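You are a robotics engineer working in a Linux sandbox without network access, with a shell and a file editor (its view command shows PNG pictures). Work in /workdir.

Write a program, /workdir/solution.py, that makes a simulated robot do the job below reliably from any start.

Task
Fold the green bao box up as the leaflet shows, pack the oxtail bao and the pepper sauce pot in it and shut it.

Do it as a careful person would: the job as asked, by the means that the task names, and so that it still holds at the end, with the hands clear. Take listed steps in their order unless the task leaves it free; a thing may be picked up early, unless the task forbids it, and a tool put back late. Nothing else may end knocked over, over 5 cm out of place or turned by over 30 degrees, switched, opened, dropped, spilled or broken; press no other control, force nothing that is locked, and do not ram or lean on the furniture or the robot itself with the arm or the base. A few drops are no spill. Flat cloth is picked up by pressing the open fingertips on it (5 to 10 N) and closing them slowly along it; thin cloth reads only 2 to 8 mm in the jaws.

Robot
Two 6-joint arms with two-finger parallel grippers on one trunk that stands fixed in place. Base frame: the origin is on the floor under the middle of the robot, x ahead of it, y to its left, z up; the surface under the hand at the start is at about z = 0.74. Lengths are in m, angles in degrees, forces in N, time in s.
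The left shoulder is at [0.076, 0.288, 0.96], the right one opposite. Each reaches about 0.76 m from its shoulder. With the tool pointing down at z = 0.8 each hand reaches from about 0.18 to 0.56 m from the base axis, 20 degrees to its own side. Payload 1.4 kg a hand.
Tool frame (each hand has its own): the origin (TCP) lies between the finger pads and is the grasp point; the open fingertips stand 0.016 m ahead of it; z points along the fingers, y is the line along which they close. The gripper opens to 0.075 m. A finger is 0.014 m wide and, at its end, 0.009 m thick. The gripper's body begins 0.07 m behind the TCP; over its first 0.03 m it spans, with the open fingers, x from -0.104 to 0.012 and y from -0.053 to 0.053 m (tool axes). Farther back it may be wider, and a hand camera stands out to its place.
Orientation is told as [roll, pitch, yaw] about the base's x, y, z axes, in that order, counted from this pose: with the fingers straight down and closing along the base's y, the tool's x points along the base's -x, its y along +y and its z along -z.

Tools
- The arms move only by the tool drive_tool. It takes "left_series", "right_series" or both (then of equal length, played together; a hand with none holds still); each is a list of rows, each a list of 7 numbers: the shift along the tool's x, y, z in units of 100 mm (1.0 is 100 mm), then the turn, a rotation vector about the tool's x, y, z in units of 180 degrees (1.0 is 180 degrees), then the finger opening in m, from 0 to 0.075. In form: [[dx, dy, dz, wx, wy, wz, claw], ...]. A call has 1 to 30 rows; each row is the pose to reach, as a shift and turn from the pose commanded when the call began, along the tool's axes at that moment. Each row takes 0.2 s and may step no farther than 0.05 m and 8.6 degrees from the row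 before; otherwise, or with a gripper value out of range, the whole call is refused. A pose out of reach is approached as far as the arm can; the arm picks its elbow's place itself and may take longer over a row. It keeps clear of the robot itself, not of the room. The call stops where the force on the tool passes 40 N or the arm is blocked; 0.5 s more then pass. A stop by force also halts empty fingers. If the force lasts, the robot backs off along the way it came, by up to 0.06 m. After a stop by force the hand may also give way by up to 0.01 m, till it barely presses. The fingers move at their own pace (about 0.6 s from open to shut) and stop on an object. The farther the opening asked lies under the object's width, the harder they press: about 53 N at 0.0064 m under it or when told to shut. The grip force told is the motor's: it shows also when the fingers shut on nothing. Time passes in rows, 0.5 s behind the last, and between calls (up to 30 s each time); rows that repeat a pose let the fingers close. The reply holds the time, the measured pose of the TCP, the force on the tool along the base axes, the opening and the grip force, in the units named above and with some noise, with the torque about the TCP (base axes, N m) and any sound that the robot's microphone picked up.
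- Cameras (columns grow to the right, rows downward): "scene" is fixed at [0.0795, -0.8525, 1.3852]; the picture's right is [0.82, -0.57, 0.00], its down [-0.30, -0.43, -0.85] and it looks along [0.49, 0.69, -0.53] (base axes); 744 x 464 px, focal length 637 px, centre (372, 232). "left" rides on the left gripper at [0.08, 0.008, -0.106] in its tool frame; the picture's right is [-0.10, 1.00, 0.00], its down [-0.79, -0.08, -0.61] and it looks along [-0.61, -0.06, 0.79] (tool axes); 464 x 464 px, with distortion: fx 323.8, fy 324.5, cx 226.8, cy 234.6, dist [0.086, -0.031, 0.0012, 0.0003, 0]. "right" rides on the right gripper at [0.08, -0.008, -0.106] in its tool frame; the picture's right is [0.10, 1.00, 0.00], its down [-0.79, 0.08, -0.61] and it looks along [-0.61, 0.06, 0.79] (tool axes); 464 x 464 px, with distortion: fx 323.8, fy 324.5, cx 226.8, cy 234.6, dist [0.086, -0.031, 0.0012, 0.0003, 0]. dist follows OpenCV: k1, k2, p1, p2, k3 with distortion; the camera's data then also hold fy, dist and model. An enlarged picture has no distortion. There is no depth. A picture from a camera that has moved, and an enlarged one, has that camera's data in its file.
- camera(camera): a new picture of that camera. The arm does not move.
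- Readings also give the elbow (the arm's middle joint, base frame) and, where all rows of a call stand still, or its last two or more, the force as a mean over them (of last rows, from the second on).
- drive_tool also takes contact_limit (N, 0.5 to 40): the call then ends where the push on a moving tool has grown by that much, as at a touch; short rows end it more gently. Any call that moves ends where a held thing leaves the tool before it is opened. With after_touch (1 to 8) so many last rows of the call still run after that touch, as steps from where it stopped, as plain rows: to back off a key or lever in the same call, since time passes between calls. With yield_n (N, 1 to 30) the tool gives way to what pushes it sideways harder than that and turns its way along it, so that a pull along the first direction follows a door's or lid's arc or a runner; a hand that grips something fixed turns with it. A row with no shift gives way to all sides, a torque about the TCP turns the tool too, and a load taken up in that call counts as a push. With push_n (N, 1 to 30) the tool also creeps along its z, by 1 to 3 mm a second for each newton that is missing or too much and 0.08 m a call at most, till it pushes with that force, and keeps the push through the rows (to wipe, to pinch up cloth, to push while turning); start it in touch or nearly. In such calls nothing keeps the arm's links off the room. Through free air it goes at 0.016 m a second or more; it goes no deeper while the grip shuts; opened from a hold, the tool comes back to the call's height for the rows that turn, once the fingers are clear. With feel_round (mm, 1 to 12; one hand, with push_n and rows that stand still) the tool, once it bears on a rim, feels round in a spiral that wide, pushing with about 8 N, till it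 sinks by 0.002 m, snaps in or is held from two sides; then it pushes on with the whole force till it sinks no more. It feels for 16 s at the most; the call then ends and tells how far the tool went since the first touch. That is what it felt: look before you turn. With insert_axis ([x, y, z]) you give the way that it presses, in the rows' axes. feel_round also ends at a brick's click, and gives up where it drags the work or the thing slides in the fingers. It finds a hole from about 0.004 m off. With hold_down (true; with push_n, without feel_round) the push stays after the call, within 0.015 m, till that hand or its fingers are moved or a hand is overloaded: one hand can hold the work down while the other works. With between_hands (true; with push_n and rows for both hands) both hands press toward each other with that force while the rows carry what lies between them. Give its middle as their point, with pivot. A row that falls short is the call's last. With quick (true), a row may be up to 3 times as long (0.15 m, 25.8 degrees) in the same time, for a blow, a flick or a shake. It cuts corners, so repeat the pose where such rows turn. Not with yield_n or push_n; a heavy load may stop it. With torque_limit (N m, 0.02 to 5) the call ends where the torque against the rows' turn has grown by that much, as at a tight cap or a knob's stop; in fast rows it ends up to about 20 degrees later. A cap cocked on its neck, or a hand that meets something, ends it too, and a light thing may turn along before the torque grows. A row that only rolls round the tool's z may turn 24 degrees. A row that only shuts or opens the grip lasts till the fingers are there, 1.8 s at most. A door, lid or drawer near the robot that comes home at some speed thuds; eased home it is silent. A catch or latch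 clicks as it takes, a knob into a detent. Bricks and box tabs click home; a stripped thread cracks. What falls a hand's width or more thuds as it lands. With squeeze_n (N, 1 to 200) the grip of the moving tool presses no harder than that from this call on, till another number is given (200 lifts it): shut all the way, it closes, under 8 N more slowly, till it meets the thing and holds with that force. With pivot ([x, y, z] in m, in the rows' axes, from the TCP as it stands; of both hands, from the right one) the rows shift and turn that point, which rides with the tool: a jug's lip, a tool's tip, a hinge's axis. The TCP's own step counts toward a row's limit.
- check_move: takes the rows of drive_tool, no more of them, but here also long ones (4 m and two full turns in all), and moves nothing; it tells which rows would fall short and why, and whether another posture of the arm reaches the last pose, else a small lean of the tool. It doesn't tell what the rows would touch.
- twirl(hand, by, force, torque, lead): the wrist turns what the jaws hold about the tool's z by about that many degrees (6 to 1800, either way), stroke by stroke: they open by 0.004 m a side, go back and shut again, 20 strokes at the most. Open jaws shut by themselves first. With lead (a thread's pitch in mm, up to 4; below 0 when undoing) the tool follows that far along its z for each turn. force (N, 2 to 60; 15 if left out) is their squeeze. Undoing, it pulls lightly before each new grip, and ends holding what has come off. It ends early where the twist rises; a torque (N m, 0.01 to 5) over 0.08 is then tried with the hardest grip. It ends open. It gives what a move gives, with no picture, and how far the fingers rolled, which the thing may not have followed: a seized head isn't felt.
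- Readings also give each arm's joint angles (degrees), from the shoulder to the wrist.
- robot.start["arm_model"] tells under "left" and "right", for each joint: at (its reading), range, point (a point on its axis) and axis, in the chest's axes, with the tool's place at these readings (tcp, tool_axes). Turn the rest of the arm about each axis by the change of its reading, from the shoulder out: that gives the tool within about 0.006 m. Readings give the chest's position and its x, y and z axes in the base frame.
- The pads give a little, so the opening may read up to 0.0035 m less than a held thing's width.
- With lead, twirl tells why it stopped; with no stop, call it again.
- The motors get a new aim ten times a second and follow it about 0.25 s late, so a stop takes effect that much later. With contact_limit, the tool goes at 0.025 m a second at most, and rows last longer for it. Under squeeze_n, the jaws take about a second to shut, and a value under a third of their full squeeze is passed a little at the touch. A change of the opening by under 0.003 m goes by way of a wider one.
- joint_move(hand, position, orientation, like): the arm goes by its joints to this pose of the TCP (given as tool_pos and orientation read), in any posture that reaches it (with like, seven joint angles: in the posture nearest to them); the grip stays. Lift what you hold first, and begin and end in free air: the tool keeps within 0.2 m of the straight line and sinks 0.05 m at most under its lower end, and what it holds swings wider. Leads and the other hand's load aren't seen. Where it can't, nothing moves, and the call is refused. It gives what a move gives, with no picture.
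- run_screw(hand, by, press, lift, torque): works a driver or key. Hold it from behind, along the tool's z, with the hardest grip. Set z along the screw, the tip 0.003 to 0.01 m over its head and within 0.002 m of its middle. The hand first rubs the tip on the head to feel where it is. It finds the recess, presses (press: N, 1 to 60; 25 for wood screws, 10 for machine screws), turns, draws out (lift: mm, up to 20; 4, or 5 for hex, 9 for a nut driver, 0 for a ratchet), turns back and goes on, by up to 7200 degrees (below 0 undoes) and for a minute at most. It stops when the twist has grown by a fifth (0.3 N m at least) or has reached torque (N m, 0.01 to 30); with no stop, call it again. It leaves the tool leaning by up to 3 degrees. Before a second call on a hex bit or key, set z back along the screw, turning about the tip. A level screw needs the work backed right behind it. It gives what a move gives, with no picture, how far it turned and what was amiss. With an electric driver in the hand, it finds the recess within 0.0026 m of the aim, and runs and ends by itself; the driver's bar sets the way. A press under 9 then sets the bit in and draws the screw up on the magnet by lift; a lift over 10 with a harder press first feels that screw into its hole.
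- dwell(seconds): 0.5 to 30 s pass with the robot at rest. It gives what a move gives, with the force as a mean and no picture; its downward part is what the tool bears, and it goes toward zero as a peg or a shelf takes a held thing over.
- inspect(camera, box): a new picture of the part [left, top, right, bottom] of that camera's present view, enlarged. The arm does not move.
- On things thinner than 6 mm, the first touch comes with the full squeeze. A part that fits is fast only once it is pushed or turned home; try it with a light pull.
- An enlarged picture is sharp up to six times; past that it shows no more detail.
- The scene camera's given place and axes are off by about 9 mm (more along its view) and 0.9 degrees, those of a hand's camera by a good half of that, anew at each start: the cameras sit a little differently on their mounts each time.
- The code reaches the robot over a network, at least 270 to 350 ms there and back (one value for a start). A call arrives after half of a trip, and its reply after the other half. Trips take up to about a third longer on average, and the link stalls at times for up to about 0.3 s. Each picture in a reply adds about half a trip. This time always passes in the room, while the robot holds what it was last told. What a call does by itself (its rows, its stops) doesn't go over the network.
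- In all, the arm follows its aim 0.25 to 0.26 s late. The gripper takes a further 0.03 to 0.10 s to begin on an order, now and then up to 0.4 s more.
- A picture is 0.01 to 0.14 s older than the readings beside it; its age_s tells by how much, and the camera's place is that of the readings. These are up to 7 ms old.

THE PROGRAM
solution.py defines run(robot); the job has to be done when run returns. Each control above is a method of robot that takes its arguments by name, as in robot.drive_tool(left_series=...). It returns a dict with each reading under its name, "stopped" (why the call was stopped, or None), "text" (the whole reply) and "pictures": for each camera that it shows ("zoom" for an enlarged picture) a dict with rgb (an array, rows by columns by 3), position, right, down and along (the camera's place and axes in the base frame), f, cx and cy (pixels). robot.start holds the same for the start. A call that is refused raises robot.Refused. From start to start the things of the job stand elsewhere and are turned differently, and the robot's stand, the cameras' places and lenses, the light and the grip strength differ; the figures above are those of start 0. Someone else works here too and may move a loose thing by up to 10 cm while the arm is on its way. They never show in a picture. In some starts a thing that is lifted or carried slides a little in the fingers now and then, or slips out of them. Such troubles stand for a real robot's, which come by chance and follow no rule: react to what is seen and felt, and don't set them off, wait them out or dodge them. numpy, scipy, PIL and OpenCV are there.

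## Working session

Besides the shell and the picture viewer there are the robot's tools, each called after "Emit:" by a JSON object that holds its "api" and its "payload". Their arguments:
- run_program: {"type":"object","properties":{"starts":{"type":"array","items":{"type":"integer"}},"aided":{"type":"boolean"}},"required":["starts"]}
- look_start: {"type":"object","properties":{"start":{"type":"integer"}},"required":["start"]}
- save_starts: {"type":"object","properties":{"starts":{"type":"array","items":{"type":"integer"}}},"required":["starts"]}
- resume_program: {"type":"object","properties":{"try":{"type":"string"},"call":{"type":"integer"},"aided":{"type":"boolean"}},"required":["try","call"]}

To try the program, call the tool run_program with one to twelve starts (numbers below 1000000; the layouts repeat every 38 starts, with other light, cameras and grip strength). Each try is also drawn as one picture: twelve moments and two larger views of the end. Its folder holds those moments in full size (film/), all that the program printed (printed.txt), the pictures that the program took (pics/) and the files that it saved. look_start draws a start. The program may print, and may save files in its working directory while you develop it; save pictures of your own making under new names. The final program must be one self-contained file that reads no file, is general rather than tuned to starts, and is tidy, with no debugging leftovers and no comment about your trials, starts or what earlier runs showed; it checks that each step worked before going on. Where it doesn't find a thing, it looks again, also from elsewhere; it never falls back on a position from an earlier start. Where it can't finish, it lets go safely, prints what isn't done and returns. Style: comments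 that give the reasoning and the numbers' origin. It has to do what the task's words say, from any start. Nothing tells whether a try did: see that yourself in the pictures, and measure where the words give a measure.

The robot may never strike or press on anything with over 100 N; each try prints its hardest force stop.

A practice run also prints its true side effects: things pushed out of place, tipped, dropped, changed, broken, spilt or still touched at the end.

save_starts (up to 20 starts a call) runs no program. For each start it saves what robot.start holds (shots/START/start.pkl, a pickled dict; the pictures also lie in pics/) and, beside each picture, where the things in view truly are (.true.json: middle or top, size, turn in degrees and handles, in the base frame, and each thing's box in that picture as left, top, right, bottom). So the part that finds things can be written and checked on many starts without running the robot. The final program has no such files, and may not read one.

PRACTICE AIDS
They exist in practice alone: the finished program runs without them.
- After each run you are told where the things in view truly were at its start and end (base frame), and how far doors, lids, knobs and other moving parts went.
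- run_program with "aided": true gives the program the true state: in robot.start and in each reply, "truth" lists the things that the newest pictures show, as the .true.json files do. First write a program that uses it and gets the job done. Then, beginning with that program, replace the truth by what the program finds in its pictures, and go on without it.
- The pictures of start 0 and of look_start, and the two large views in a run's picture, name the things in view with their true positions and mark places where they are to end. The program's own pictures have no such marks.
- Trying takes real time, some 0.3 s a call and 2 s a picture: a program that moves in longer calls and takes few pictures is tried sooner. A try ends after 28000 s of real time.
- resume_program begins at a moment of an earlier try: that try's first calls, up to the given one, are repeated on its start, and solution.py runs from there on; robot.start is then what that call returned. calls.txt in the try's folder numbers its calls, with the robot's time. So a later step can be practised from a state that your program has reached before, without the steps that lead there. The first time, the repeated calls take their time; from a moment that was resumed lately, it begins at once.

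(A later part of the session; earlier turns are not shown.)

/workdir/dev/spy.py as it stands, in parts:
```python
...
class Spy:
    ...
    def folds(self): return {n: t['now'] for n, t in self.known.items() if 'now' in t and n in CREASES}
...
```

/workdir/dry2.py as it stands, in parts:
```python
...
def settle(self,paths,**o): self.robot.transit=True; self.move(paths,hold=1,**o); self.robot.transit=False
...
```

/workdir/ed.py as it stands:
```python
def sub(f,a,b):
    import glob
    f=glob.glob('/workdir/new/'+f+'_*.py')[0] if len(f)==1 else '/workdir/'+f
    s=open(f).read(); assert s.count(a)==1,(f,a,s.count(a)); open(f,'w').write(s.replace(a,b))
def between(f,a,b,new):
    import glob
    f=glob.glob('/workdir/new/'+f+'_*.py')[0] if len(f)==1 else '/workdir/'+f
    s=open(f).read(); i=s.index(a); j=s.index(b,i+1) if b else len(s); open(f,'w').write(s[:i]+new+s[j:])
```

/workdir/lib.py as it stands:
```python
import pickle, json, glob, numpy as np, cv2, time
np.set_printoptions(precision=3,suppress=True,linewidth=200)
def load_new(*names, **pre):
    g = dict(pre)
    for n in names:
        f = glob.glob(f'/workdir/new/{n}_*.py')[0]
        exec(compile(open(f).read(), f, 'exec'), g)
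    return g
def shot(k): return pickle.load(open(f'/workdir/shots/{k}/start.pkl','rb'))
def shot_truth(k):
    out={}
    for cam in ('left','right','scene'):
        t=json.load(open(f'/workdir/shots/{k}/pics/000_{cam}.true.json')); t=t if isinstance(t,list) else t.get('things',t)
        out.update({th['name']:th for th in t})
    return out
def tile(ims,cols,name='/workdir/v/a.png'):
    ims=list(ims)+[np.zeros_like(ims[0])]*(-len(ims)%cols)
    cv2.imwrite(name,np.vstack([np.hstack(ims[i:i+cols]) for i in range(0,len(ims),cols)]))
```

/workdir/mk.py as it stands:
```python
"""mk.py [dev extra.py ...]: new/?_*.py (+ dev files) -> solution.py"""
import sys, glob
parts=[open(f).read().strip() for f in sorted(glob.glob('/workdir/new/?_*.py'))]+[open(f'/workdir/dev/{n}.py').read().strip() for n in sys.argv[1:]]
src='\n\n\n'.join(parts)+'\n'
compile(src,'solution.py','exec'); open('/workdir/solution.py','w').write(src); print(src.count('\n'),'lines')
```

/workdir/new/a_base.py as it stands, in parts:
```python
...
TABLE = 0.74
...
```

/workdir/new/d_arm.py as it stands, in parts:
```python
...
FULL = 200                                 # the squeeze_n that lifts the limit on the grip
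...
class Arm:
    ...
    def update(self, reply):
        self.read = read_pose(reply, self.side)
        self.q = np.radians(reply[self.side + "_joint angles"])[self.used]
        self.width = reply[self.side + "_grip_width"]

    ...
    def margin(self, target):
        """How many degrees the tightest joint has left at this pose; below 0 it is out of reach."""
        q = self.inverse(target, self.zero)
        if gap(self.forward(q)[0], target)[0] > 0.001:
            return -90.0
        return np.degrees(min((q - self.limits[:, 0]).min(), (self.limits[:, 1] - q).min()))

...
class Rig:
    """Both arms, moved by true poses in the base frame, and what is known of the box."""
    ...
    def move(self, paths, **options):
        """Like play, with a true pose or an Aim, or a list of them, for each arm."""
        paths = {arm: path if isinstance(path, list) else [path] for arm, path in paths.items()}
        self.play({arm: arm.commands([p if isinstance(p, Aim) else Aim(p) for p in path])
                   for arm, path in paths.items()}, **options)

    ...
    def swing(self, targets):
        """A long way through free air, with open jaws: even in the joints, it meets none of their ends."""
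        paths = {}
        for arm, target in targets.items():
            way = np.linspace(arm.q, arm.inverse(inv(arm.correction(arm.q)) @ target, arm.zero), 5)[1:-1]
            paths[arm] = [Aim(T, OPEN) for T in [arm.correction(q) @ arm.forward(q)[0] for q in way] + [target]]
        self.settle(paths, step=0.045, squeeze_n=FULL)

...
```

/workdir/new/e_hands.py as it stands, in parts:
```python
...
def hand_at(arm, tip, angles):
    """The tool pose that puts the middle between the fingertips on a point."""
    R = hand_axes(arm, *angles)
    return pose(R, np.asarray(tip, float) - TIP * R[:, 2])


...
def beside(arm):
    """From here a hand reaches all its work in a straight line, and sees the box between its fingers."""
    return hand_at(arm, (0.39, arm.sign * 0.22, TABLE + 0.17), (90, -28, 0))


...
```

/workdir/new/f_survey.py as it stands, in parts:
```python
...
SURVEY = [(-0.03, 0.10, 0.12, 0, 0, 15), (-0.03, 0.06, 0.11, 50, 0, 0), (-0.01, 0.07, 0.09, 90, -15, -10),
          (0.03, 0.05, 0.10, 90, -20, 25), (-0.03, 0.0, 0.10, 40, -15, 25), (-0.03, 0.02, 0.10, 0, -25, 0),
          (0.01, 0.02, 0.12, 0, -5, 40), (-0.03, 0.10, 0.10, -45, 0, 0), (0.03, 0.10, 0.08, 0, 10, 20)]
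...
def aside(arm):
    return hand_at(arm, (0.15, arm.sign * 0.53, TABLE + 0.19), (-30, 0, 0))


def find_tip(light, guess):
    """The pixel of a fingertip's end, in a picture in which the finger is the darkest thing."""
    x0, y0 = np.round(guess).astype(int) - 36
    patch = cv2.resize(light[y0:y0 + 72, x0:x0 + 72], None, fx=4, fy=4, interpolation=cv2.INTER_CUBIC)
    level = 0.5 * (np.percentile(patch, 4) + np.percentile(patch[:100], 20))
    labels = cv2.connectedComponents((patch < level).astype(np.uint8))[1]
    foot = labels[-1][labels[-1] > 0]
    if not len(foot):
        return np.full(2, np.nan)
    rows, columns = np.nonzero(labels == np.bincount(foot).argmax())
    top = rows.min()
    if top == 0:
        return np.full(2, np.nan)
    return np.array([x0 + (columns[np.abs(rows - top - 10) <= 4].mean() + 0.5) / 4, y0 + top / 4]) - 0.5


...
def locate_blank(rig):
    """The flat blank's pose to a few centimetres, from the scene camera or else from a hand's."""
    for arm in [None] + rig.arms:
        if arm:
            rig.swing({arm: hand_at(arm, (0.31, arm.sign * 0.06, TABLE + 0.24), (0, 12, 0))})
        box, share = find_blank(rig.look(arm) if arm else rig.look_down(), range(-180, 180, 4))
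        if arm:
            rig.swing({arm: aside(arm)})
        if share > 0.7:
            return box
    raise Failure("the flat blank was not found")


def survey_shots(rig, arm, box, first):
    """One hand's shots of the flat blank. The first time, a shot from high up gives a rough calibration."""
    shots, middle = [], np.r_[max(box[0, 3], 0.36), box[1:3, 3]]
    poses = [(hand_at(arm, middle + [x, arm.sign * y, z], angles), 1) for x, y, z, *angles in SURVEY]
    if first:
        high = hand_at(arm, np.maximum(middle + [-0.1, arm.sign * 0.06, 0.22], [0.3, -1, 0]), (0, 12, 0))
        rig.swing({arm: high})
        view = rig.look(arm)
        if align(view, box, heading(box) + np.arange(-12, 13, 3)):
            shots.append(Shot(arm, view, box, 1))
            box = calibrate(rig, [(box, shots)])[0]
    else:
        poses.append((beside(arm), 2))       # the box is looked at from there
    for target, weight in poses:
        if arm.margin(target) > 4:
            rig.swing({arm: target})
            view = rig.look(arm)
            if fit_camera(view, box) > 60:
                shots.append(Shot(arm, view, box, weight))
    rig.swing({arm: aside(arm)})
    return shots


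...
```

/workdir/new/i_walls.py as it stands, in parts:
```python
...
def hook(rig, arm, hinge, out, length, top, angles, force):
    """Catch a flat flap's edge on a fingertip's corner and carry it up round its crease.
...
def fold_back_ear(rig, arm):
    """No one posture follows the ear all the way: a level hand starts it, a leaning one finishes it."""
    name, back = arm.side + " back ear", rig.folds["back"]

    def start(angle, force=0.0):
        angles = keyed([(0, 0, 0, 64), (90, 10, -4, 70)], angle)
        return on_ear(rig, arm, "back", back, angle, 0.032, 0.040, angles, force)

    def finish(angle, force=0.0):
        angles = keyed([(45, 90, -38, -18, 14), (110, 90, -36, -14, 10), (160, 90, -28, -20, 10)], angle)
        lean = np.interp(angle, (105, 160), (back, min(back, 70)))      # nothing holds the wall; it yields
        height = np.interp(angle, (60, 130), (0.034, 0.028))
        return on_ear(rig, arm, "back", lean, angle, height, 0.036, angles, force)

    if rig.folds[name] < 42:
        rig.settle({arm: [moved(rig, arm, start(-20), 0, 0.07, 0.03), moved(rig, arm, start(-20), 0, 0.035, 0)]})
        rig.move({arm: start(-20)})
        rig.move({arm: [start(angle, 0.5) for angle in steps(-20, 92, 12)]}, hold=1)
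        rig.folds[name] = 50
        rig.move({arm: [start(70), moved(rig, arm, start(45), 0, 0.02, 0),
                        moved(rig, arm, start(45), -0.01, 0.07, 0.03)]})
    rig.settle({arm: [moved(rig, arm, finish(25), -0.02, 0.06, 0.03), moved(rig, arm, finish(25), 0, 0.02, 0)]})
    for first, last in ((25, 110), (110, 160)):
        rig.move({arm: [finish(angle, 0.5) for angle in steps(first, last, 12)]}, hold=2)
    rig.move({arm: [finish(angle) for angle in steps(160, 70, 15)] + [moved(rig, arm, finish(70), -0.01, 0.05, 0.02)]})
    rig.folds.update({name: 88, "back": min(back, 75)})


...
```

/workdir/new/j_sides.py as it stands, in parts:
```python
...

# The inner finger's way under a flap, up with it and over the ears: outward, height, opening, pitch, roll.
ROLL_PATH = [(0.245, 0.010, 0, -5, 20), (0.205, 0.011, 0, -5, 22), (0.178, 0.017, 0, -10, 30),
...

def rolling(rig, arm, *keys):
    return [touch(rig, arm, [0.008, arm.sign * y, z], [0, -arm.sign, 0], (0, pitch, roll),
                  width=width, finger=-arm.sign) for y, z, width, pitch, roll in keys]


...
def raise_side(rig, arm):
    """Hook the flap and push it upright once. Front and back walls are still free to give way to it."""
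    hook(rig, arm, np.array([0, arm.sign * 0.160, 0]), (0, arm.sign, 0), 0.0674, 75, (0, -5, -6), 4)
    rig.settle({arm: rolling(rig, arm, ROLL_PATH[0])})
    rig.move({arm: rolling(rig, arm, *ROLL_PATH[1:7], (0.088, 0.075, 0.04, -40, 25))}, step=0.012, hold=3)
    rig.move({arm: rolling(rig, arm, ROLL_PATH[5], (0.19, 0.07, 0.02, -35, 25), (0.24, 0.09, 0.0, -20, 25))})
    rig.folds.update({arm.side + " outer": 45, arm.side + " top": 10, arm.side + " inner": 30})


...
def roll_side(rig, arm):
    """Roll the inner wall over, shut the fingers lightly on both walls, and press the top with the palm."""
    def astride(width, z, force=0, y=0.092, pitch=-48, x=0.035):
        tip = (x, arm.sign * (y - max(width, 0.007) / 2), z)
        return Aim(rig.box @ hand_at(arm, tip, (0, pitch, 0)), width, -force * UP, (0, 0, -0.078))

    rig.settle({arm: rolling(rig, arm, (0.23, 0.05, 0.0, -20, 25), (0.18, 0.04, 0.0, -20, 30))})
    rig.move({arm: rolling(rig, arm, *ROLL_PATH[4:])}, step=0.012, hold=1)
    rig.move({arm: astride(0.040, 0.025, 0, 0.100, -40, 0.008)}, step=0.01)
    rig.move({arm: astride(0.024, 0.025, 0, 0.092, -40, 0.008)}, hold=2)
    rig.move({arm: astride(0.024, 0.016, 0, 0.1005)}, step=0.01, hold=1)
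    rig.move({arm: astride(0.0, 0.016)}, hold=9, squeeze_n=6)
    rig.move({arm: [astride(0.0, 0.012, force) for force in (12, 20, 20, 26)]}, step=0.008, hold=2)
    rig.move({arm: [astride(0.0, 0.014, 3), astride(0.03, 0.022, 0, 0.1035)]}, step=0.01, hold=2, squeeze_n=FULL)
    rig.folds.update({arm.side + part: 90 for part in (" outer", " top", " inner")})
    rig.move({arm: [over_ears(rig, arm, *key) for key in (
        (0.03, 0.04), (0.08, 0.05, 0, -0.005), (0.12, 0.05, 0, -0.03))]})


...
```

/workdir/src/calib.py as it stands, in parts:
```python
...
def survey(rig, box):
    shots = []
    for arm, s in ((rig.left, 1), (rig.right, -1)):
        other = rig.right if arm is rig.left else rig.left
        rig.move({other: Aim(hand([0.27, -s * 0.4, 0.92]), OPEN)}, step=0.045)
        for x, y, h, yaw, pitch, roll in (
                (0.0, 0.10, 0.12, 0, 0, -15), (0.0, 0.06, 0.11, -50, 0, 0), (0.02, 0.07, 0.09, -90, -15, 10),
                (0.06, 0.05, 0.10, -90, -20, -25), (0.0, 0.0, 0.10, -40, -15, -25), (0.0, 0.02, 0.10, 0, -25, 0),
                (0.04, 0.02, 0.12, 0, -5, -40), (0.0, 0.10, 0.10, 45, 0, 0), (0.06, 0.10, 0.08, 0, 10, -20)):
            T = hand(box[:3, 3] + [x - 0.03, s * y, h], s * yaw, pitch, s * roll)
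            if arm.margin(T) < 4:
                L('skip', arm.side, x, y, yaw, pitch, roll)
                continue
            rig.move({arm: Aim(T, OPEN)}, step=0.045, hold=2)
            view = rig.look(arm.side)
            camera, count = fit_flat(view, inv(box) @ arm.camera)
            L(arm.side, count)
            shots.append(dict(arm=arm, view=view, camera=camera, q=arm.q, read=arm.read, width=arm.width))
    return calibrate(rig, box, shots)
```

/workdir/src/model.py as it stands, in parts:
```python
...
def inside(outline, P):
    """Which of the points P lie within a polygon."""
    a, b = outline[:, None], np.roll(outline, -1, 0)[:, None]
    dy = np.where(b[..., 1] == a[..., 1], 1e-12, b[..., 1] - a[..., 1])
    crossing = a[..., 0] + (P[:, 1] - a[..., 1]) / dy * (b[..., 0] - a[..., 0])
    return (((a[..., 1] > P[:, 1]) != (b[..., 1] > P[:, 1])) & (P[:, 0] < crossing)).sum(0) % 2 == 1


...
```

```bash
cd /workdir && grep -h "^#" runs/077_start8/log.txt | awk -F'[# ]' '$2>=324 && $2<=343' | cut -c1-150; echo; grep -h "^#" runs/077_start12/log.txt | awk -F'[# ]' '$2>=300 && $2<=319' | cut -c1-150; ls runs | tr '\n' ' '; ls runs/069_start0; tail -5 runs/077_start2/log.txt | cut -c1-200
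```

```text
#325 fold_side:1216 R [-6, -88, 80] F [-1, 0, 0] w59.9 
#326 fold_side:1217 R [11, -88, 15] F [-1, 0, 1] w14.1 
#327 fold_side:1218 R [8, -89, 3] F [0, 1, 14] w14.2  box(415,15,6.4)
#331 hook:972 L [5, 238, 92] F [-3, 1, 0] w0.0 
#332 hook:974 L [5, 239, 8] F [0, 0, 1] w0.0 
#333 hook:975 L [2, 240, -2] F [1, -1, 4] w0.0 
#334 hook:976 L [2, 233, -2] F [-1, 6, 2] w0.0 
#335 hook:977 L [2, 233, 16] F [1, 3, 0] w0.0 lo=3 lt=4 li=4
#336 hook:983 L [1, 177, 66] F [-3, 2, 2] w0.0 lo=-0 lt=24 li=60
#337 hook:984 L [2, 234, 66] F [-2, 0, 0] w0.0 lt=6 li=27
#338 raise_side:1172 L [8, 252, 6] F [-1, 0, -1] w0.0 
#339 raise_side:1173 L [18, 114, 66] F [-1, 1, 1] w39.8 lo=52 lt=22 li=89
#340 raise_side:1174 L [10, 248, 87] F [0, -1, -2] w0.0 lo=24 lt=10 li=46
#341 home:642 L [-1, 216, 173] F [-1, 0, -1] w75.1 

#301 fold_side:1216 R [-3, -87, 81] F [-2, 0, 0] w59.9 
#302 fold_side:1217 R [11, -88, 14] F [0, 0, 1] w13.8 
#303 fold_side:1218 R [8, -87, 1] F [0, 1, 14] w13.8 
#307 hook:972 L [4, 239, 92] F [-5, 1, 0] w0.1 
#308 hook:974 L [2, 240, 7] F [0, 1, 0] w0.1 
#309 hook:975 L [2, 239, 0] F [-1, 1, 2] w0.1 
#310 hook:976 L [2, 232, 0] F [-1, 6, 3] w0.1 
#311 hook:977 L [2, 232, 15] F [0, 3, -1] w0.1 lo=3 lt=4 li=3
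#312 hook:983 L [1, 180, 66] F [-1, 2, 1] w0.1 lo=0 lt=26 li=54
#313 hook:984 L [4, 233, 67] F [1, 0, 0] w0.1 lt=8 li=24
#314 raise_side:1172 L [7, 254, 8] F [0, 1, 0] w0.1 
#315 raise_side:1173 L [17, 112, 68] F [-3, 1, 1] w39.8 lo=65 lt=28 li=79
#316 raise_side:1174 L [9, 247, 86] F [-4, -2, 0] w0.0 lo=29 lt=12 li=40
#317 home:642 L [3, 214, 172] F [-1, 0, 0] w74.7 
002_start0 004_start0 005_start13 006_start13 006_start4 007_start0 008_start0 009_start0 010_start0 011_start0 012_start0 013_start0 014_start0 015_start0 016_start0 017_start0 018_start0 019_start0 020_start0 021_start0 022_start0 023_start0 024_start0 025_start0 026_start0 027_start0 028_start0 029_start0 030_start0 031_start0 032_start0 033_start0 034_start0 035_start0 036_start0 037_start0 038_start0 039_start0 040_start0 041_start0 042_start0 043_start0 044_start0 045_start0 046_start0 047_start0 048_start0 049_start0 050_start0 051_start0 052_start0 053_start0 054_start0 055_start0 056_start0 057_start0 058_start0 059_start0 060_start0 061_start0 062_start0 063_start0 064_start0 065_start0 066_start0 067_start0 068_start0 068_start1 068_start2 068_start3 068_start4 068_start5 069_start0 070_start0 071_start0 072_start0 073_start0 074_start0 075_start12 075_start13 075_start2 075_start8 076_start12 076_start13 076_start2 076_start8 077_start12 077_start13 077_start2 077_start8 both.pkl
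calls.txt
film.png
log.txt
one.pkl
packed.pkl
printed.txt
s_315_packed.png
solution.py
== FAILED Stopped('a pose was out of reach') t=39 real=48
==   RETREAT Stopped('a pose was out of reach')
#22 retreat:653 L [-320, 312, 271] F [0, -1, -1] w75.1 
#23 retreat:653 R [-160, -148, 248] F [2, 2, 1] w74.7 
#24 home:642 L [-60, 15, 170] F [-1, 0, 0] w75.1 R [-36, -424, 169] F [0, 1, 0] w74.7 
```

```bash
cd /workdir && ls src; grep -n "def side" -A60 src/side*.py 2>/dev/null | head -120
```

```text
arm.py
base.py
calib.py
dev.py
e1.py
e2.py
e3.py
e4.py
e5.py
e6.py
e7.py
e_cal.py
e_tip.py
ears.py
f1.py
f2.py
f3.py
f4.py
fold.py
g1.py
g2.py
g3.py
g4.py
g5.py
lid.py
model.py
move.py
see0.py
sides.py
vision0.py
walls.py
```

```bash
cd /workdir && cat src/sides.py | sed -n 1,200p | grep -v "^$" | head -130; grep -v "^$" runs/069_start0/log.txt | tail -90 | head -50 | cut -c1-170; tail -9 runs/077_start2/log.txt | head -4 | cut -c1-200
```

```text
def astride(rig, arm, w, z=0.032, down=0, y=0.092, pitch=-40, x=0.008, at=(0.0, 0, -0.078)):
    R = grasp_axes(arm, 0, pitch, 0)
    return Aim(rig.box @ pose(R, np.array([x, arm.sign * (y - max(w, 0.007) / 2), z]) - R[:, 2] * TIP), w, -UP * down, at)
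def over_ears(rig, arm, x, z, w, N=0):
    R = grasp_axes(arm, 0, -37, 0)
    return Aim(rig.box @ pose(R, np.array([x, arm.sign * 0.0886, z]) - R[:, 2] * TIP), w, -UP * N, (0.007, 0, TIP))
def stand_on_ears(rig, arm, force=15, there=False):
    f = lambda *a: over_ears(rig, arm, *a)
    if not there:
        rig.settle({arm: [f(-0.03, 0.12, 0.06), f(-0.005, 0.08, 0.06)]}, squeeze_n=200)
    rig.move({arm: [f(0.012, 0.025, 0.03 if there else 0.06), f(0.012, 0.015, 0.014)]}, step=0.015, hold=2, squeeze_n=200); st(rig, 'astride', arm)
    rig.move({arm: [f(0.012, 0.003, 0.014), f(0.012, 0.005, 0.014, force)]}, step=0.01, hold=1); st(rig, 'down', arm)
def leave_wall(rig, arm):
    f = lambda *a: over_ears(rig, arm, *a)
    rig.move({arm: [f(0.012, 0.012, 0.012), f(0.012, 0.025, 0.05), f(0.012, 0.025, 0.05), f(-0.005, 0.08, 0.05), f(-0.03, 0.12, 0.05), beside(rig, arm)]}, squeeze_n=200)
def nudge_front(rig, arm):
    f = lambda a, y=0.06: press(rig, arm, {"front": a}, "front", (-0.056 - 0.052, arm.sign * y), (90, -20, -12))
    rig.settle({arm: [moved(f(55), rig.box, [0, 0, 0.07]), f(55)]})
    rig.move({arm: [f(a) for a in steps(55, 97)]}, hold=1); st(rig, 'front nudged', arm)
    rig.move({arm: [f(65), moved(f(65), rig.box, [0, 0, 0.07]), beside(rig, arm)]})
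def lock_ears(rig, arm, other, force=15):
    n = lambda a, y=0.088, p=0: press(rig, other, {"back": a}, "lid", (0.156, other.sign * y), (-6, 0, 68), push=(-p, 0, 0))
    rig.settle({other: [n(80, 0.19), n(50, 0.17)]})
    rig.move({other: [n(50)] + [n(a, p=1) for a in steps(50, 89)]}, hold=1); st(rig, "nudged", other)
    rig.move({arm: over_ears(rig, arm, 0.012, 0.005, 0.0, force)}, hold=3); st(rig, 'shut', arm)
    rig.move({other: [n(72), n(72, 0.18), beside(rig, other)]}); st(rig, 'off', other)
def raise_side(rig, arm):
    s = arm.sign
    hook(rig, arm, np.array([0.0, s * 0.160, 0]), (0, s, 0), 0.0674, 75, (0, -5, -6), 4)
    aims = [roll_aim(rig, arm, *k) for k in ROLL_PATH]
    rig.settle({arm: aims[0]})
    rig.move({arm: aims[1:7] + [roll_aim(rig, arm, 0.088, 0.075, 0.04, -40, 25)]}, step=0.012, hold=3); st(rig, 'raised', arm)
    rig.move({arm: [aims[5], roll_aim(rig, arm, 0.19, 0.07, 0.02, -35, 25), roll_aim(rig, arm, 0.24, 0.09, 0.0, -20, 25)]}); st(rig, 'left', arm)
def roll_side(rig, arm):
    aims = [roll_aim(rig, arm, *k) for k in ROLL_PATH]
    rig.settle({arm: [roll_aim(rig, arm, 0.23, 0.05, 0.0, -20, 25), roll_aim(rig, arm, 0.18, 0.04, 0.0, -20, 30)]})
    rig.move({arm: aims[4:]}, step=0.012, hold=1); see(rig); st(rig, 'rolled', arm)
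    g = lambda *a, **k: astride(rig, arm, *a, **k)
    P = dict(pitch=-48, x=0.035)
    rig.move({arm: g(0.040, 0.025, y=0.100)}, step=0.01)
    rig.move({arm: g(0.024, 0.025)}, hold=2)
    rig.move({arm: g(0.024, 0.016, y=0.1005, **P)}, step=0.01, hold=1); st(rig, 'low', arm)
    rig.move({arm: g(0.0, 0.016, **P)}, hold=9, squeeze_n=6); st(rig, 'shut', arm)
    rig.move({arm: [g(0.0, 0.012, N, **P) for N in (12, 20, 20, 26)]}, step=0.008, hold=2); st(rig, 'down', arm)
    rig.move({arm: [g(0.0, 0.014, 3, **P), g(0.03, 0.022, y=0.1035, **P)]}, step=0.01, hold=2, squeeze_n=200); see(rig); st(rig, 'open', arm)
resume left off by [0.0004, 0.3455]
resume right off by [0.0014, 0.4178]
   #267 drive_tool None {'heard': 'click, click'}
== saved one at call 272
   #294 drive_tool None {'heard': 'click, click'}
== saved both at call 297
#298 start bw=84 fw=85 lbe=90 lfe=90 liw=94 low=90 lwt=85 rbe=90 rfe=90 riw=93 row=90 rwt=86 box [409, -3] 0.9
grip 0.0524 [-0.51, -0.33, 0.24]
carried 0.0524
#304 set down l [8, 26, 13] F [2, -1, 1] w 52.4 7.1 bw=84 fw=85 l=-7 box [409, -3] 1.0 TILT 2
grip 0.0482 [0.22, -0.01, -0.43]
carried 0.0476
#311 set down r [-1, -41, 23] F [-4, -3, 6] w 46.9 8.3 bw=84 fw=85 l=-6 box [412, -1] -0.6
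== saved packed at call 315
   #316 drive_tool None {'right hand out of reach, approached as far as the arm can': 'row 8 (row 8: joint 4, 5 at its end (1 is at the shoulder); short by 0.006 m and 3.
FAILURE a pose was out of reach
#18 survey_shots:771 L [-43, 107, 99] F [0, 0, 0] w75.1 
   fit_camera 68 [0.006, 3.053]
#20 survey_shots:775 L [-322, 310, 190] F [0, 0, 0] w75.1 
#21 survey_shots:762 R [-159, -132, 180] F [-2, -2, -1] w74.7 
```

```bash
cd /workdir && for r in 064 065 066; do echo == $r; grep -h "raised\|#[0-9]* left \|rolled\|nudged\| shut \| low \| down \| open " runs/${r}_start0/printed.txt runs/${r}_start0/log.txt 2>/dev/null | sort -u | cut -c1-190; done; cat src/f4.py | tail -30
```

```text
== 064
#255 raised l [18, 110, 72] F [-2, 2, 3] w 40.3 0.0 bw=80 fw=85 lbe=86 lfe=89 liw=66 low=72 box [407, -2] 1.8
#257 left l [9, 248, 87] F [-3, -1, 0] w 0.2 40.3 bw=80 fw=85 lbe=86 lfe=89 liw=33 low=34 lwt=11 box [407, -2] 1.8
#259 nudged l [64, 88, 98] F [2, 1, -1] w 0.2 40.2 bw=89 fw=85 lbe=84 lfe=89 liw=33 low=31 lwt=11 box [407, -2] 1.9
#260 shut r [7, -92, 3] F [-5, -3, 17] w 1.1 52.7 bw=89 fw=85 lbe=83 lfe=89 liw=33 low=31 lwt=11 box [406, -2] 2.5
#265 rolled l [15, 72, 35] F [0, 1, 1] w 40.3 0.0 bw=89 fw=85 lbe=90 lfe=89 liw=115 low=89 lwt=24 box [407, -2] 2.5
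#270 open l [10, 83, 26] F [-1, 2, 0] w 15.5 0.8 bw=89 fw=85 lbe=90 lfe=90 liw=125 low=90 lwt=43 box [407, -1] 2.5
#271 low l [32, 85, 15] F [-1, 1, 1] w 15.5 0.2 bw=89 fw=85 lbe=90 lfe=90 liw=129 low=90 lwt=42 box [407, -1] 2.2
#279 open l [33, 77, 18] F [0, 1, -2] w 30.1 0.2 bw=89 fw=85 lbe=89 lfe=89 liw=102 low=89 lwt=57 box [410, -2] 1.2
== saved rolled at call 265
== 065
#255 raised l [19, 111, 72] F [-2, 1, 3] w 40.3 0.1 bw=81 fw=85 lbe=86 lfe=89 liw=65 low=72 box [406, -5] 1.6
#257 left l [9, 248, 87] F [-3, -2, 0] w 0.0 40.3 bw=81 fw=85 lbe=86 lfe=89 liw=33 low=33 lwt=12 box [406, -5] 1.6
#259 nudged l [64, 88, 99] F [1, 0, 0] w 0.0 40.5 bw=89 fw=85 lbe=83 lfe=89 liw=33 low=33 lwt=12 box [406, -5] 1.7
#260 shut r [9, -91, 4] F [-4, -3, 16] w 1.2 53.5 bw=88 fw=85 lbe=83 lfe=89 liw=33 low=33 lwt=12 l=2 box [406, -5] 1.7
#265 rolled l [14, 71, 36] F [0, 1, 1] w 40.1 0.3 bw=88 fw=85 lbe=89 lfe=89 liw=114 low=89 lwt=25 box [407, -4] 1.6
#268 low l [30, 86, 17] F [-2, 0, 2] w 13.9 1.9 bw=88 fw=85 lbe=90 lfe=90 liw=130 low=90 lwt=42 box [408, -5] 1.0
#269 shut l [31, 89, 15] F [-2, -1, 2] w 5.9 9.0 bw=88 fw=85 lbe=90 lfe=90 liw=125 low=90 lwt=54 box [408, -5] 1.0
#279 open l [35, 77, 21] F [1, 0, -1] w 29.4 0.6 bw=88 fw=85 lbe=90 lfe=90 liw=93 low=90 lwt=86 box [409, -5] 1.0
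== saved rolled at call 265
== 066
#269 down l [8, 89, 3] F [-5, 1, 18] w 13.6 0.1 bw=89 fw=84 lbe=90 lfe=90 liw=93 low=90 lwt=86 rbe=88 rfe=89 box [409, 0] 1.9
#279 raised r [17, -114, 68] F [-1, -2, 2] w 39.8 0.0 bw=84 fw=84 rbe=86 rfe=88 riw=80 row=66 rwt=27 box [409, 0] 2.0
#280 left r [7, -249, 85] F [-4, 1, -1] w 0.1 36.6 bw=84 fw=84 rbe=86 rfe=88 riw=41 row=30 rwt=11 box [409, 0] 2.0
#282 nudged r [67, -89, 97] F [2, -1, -1] w 0.1 36.5 bw=86 fw=84 l=4 rbe=74 rfe=88 riw=41 row=20 rwt=11 box [410, 0] 2.0
#283 shut l [8, 89, 4] F [-3, 2, 16] w 5.5 52.8 bw=86 fw=84 l=3 rbe=74 rfe=88 riw=40 row=21 rwt=11 box [409, 0] 1.6
#287 rolled r [15, -74, 36] F [0, 1, 1] w 39.2 0.5 bw=84 fw=84 rbe=89 rfe=89 riw=120 row=88 rwt=11 box [409, 0] 1.9
#288 low r [31, -85, 17] F [-3, -1, 3] w 14.1 1.4 bw=84 fw=84 rbe=90 rfe=90 riw=129 row=90 rwt=11 box [410, 0] 2.2
#289 shut r [32, -89, 16] F [-1, 1, 2] w 6.2 4.3 bw=84 fw=84 rbe=90 rfe=90 riw=125 row=90 rwt=11 box [410, 0] 2.1
#290 down r [32, -90, 11] F [-3, -1, 14] w 6.3 5.8 bw=84 fw=84 rbe=90 rfe=90 riw=123 row=90 rwt=11 box [410, 0] 2.1
#291 down r [31, -91, 8] F [-2, 0, 20] w 6.3 6.6 bw=84 fw=84 rbe=90 rfe=90 riw=95 row=90 rwt=11 box [410, 0] 2.1
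#292 down r [30, -92, 6] F [-2, -1, 24] w 6.3 6.6 bw=84 fw=84 rbe=90 rfe=90 riw=93 row=90 rwt=11 box [410, 0] 2.1
#293 open r [36, -76, 22] F [-1, -1, -1] w 30.3 0.1 bw=84 fw=84 rbe=90 rfe=90 riw=93 row=90 rwt=11 box [410, 0] 1.9
def probe(rig, arm, Ts):
    rows = []
    for T in Ts:
        D = inv(arm.command) @ T; rows.append(np.r_[D[:3, 3] * 10, rotvec(D[:3, :3]) / np.pi, 0.0].tolist())
    return rig.robot.check_move(**{arm.side + '_series': rows})
def run(robot):
    rig, d = load(robot, '023_start0/cal'); Lh, Rh = rig.left, rig.right
    rig.robot.camera(camera='scene'); st(rig, 'begin')
    box = tbox(rig); f = lambda z, N=0: touch(box, Lh, [0.025, 0.015, z], [0, 0, -1], (90, -38, 0), (0, 0, -N), 0.045)
    rig.settle({Lh: [f(0.1), f(0.012)]}); L(Lh.trim)
    for z, N in ((-0.003, 0), (0.001, 22), (0.001, 0), (0.012, 0), (0.1, 0)):
        rig.move({Lh: f(z, N)}, step=0.01, hold=1); st(rig, 'h %g %g' % (z, N), Lh)
    box = tbox(rig); f = lambda z, N=0: touch(box, Lh, [0.0, 0.2, z], [0, 0, -1], (90, -40, 0), (0, 0, -N), 0.075)
    rig.settle({Lh: [f(0.1), f(0.012)]}); L(Lh.trim); st(rig, 'above', Lh)
    for z, N in ((-0.003, 0), (0.001, 10), (0.001, 20), (0.001, 0), (0.012, 0), (0.1, 0)):
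        rig.move({Lh: f(z, N)}, step=0.01, hold=1); st(rig, 'h %g %g' % (z, N), Lh)
    out = []
    for ang in ((90, -10, 0), (90, -25, 0), (90, -15, -15), (90, -15, -35), (90, -40, -30), (0, -40, 0), (0, -40, 30), (0, -70, 0), (90, -15, -70)):
        for y in (0.0, -0.06, -0.12):
            z = 0.745 if max(-ang[1], -ang[2]) < 60 else 0.85
            xs = np.arange(0.44, 0.149, -0.01)
            Ts = [hand([x, y, z], *ang) for x in xs]
            r = probe(rig, Rh, Ts); txt = r['text']
            if not out: L(txt)
            out.append((ang, y, z, xs, txt))
    pickle.dump(out, open('probe.pkl', 'wb'))
```

```bash
cd /workdir && python3 - <<'E'
from ed import *
between('j','# The inner finger','def rolling','''# A fingertip's ways (outward, height, opening, pitch, roll): under a flap and up along its outer wall;
# and on the inner wall, over the ears and down inside.
RAISE_PATH = [(0.245, 0.010, 0, -5, 20), (0.205, 0.011, 0, -5, 22), (0.178, 0.017, 0, -10, 30),
              (0.163, 0.029, 0, -15, 35), (0.146, 0.038, 0, -20, 35), (0.128, 0.047, 0, -28, 32),
              (0.109, 0.054, 0, -33, 28), (0.090, 0.056, 0, -36, 25)]
ROLL_PATH = [(0.151, 0.061, 0, -35, 25), (0.127, 0.078, 0.02, -40, 25), (0.098, 0.086, 0.04, -40, 25),
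             (0.071, 0.084, 0.042, -40, 22), (0.046, 0.076, 0.044, -40, 15), (0.042, 0.055, 0.044, -40, 8),
             (0.046, 0.032, 0.040, -40, 3)]


''')
between('j','    hook(rig, arm, np.array([0, arm.sign * 0.160, 0])','    rig.folds.update({arm.side + " outer": 45','''    if sum(rig.folds[arm.side + part] for part in (" outer", " top", " inner")) < 15:
        hook(rig, arm, np.array([0, arm.sign * 0.160, 0]), (0, arm.sign, 0), 0.0674, 75, (0, -5, -6), 4)
    rig.settle({arm: rolling(rig, arm, (0.25, 0.05, 0, -5, 20), RAISE_PATH[0])}, squeeze_n=FULL)
    rig.move({arm: rolling(rig, arm, *RAISE_PATH[1:])}, step=0.012, hold=4)
    rig.move({arm: rolling(rig, arm, *RAISE_PATH[6:3:-1], (0.19, 0.05, 0, -25, 30), (0.24, 0.09, 0, -20, 25))})
''')
sub('j','*ROLL_PATH[4:]','*ROLL_PATH')
sub('i','(back, min(back, 70))','(back, min(back, 62))')
sub('i','"back": min(back, 75)}','"back": min(back, 62)}')
sub('f','''    shots, middle = [], np.r_[max(box[0, 3], 0.36), box[1:3, 3]]
''','''    shots = []
    middle = np.array([max(box[0, 3], 0.36), arm.sign * max(arm.sign * box[1, 3], -0.09), TABLE])      # in reach
''')
E
python3 mk.py spy truth; python3 dry2.py 0.005 0.005 4 "side" | sed -n '/side walls/,/pack the/p' | cut -c1-200; python3 - <<'E'
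import sys; sys.path.insert(0,'/workdir')
from lib import *
globals().update(load_new('a','b','c','d','e','f'))
class R: start=shot(2)
rig=Rig(R)
for bx,by in ((.45,.2),(.32,.2),(.46,-.07),(.31,-.07),(.48,.25),(.36,-.15)):
  for arm in rig.arms:
    middle = np.array([max(bx, 0.36), arm.sign * max(arm.sign * by, -0.09), TABLE])
    high = hand_at(arm, np.maximum(middle + [-0.1, arm.sign * 0.06, 0.22], [0.3, -1, 0]), (0, 12, 0))
    print(bx,by,arm.side,round(arm.margin(high)),[round(arm.margin(hand_at(arm, middle + [x, arm.sign * y, z], angles))) for x, y, z, *angles in SURVEY])
E
```

```text
1708 lines
== fold and lock the side walls
#110 {'left card': '4 tip-1-left inner'} hook:29 < raise_side:32 < fold_side:84
#116 {'left card': '2 tip+1-table'} raise_side:33 < fold_side:84 < fold_sides:38
#141 {'right card': '3 tip+1-right inner'} hook:29 < raise_side:32 < fold_side:84
#147 {'right card': '1 tip-1-table'} raise_side:33 < fold_side:84 < fold_sides:38
   164 s
== pack the bao and the pot
0.45 0.2 left -1 [26, 30, 35, -90, 29, 55, 32, 33, 2]
0.45 0.2 right -90 [27, -90, 44, -90, 25, 37, 52, 20, -90]
0.32 0.2 left 3 [34, 38, 36, 5, 39, 36, 41, 40, 23]
0.32 0.2 right -18 [40, 18, 53, -90, 47, 43, 60, 32, 31]
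0.46 -0.07 left -90 [27, -90, 45, -90, 26, 40, 51, 21, -90]
0.46 -0.07 right -7 [30, 23, 52, -90, 33, 58, 46, 30, 6]
0.31 -0.07 left -11 [41, 21, 55, -12, 48, 46, 58, 34, 32]
0.31 -0.07 right 1 [40, 34, 49, 7, 49, 52, 51, 39, 31]
0.48 0.25 left -5 [18, 27, 27, -90, 20, 61, 18, 28, -90]
0.48 0.25 right -90 [20, -90, 39, -90, -90, 33, 44, 13, -90]
0.36 -0.15 left -17 [40, 18, 54, -90, 47, 43, 59, 32, 31]
0.36 -0.15 right 3 [37, 37, 43, 6, 44, 41, 48, 40, 27]
```

```bash
cd /workdir && python3 - <<'E'
import sys; sys.path.insert(0,'/workdir')
from lib import *
globals().update(load_new('a','b','c','d','e','f'))
class R: start=shot(2)
rig=Rig(R); arm=rig.right
for x,z,p in ((.3,.22,12),(.3,.2,5),(.28,.2,5),(.3,.2,0),(.28,.22,0),(.3,.24,12),(.3,.18,8)):
    print(x,z,p,[round(arm.margin(hand_at(arm,(x,y,TABLE+z),(0,p,0)))) for y in (-.2,-.13,-.06,0,.03)])
for x, y, yaw, pitch in ((0.3, 0.36, 0, 8), (0.28, 0.3, -60, 15), (0.3, 0.16, 0, 8), (0.3, 0.36, 110, 15)):
    print(arm.margin(hand_at(arm, (x, arm.sign * y, TABLE + 0.26), (yaw, pitch, 0))))
print(arm.margin(aside(arm)),arm.margin(beside(arm)))
E
```

```text
0.3 0.22 12 [3, 1, -2, -9, -18]
0.3 0.2 5 [13, 12, 9, 4, -1]
0.28 0.2 5 [14, 13, 11, 6, 3]
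0.3 0.2 0 [18, 17, 14, 9, 5]
0.28 0.22 0 [14, 13, 10, 6, 2]
0.3 0.24 12 [-2, -3, -7, -16, -90]
0.3 0.18 8 [15, 14, 11, 5, 1]
-2.7419364562173425
-2.3409529784391183
-3.6824200861813035
10.175197631088084
20.318960914145823 26.61709812940192
```

```bash
cd /workdir && python3 - <<'E'
from ed import *
sub('f','''def find_tip(''','''def lookout(arm, y, yaw=0):
    """As high as the wrist lets a hand look down from, `y` to its own side."""
    return hand_at(arm, (0.29, arm.sign * y, TABLE + 0.205), (yaw, 2, 0))


def find_tip(''')
sub('f','rig.swing({arm: hand_at(arm, (0.31, arm.sign * 0.06, TABLE + 0.24), (0, 12, 0))})','rig.swing({arm: lookout(arm, 0.06)})')
sub('f','''        high = hand_at(arm, np.maximum(middle + [-0.1, arm.sign * 0.06, 0.22], [0.3, -1, 0]), (0, 12, 0))
        rig.swing({arm: high})
''','''        rig.swing({arm: lookout(arm, max(arm.sign * box[1, 3] + 0.06, 0))})
''')
sub('k','''    for x, y, yaw, pitch in ((0.3, 0.36, 0, 8), (0.28, 0.3, -60, 15), (0.3, 0.16, 0, 8), (0.3, 0.36, 110, 15)):
        rig.swing({arm: hand_at(arm, (x, arm.sign * y, TABLE + 0.26), (yaw, pitch, 0))})''','''    for y, yaw in ((0.36, 0), (0.3, -60), (0.16, 0), (0.36, 110)):
        rig.swing({arm: lookout(arm, y, yaw)})''')
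E
python3 mk.py spy truth; python3 - <<'E'
import sys; sys.path.insert(0,'/workdir')
from lib import *
globals().update(load_new('a','b','c','d','e','f'))
class R: start=shot(2)
rig=Rig(R); arm=rig.right
print([round(arm.margin(lookout(arm,y,yaw))) for y, yaw in ((0,0),(.26,0),(0.36, 0), (0.3, -60), (0.16, 0), (0.36, 110))])
E
```

```text
1712 lines
[7, 15, 15, 16, 15, 5]
```

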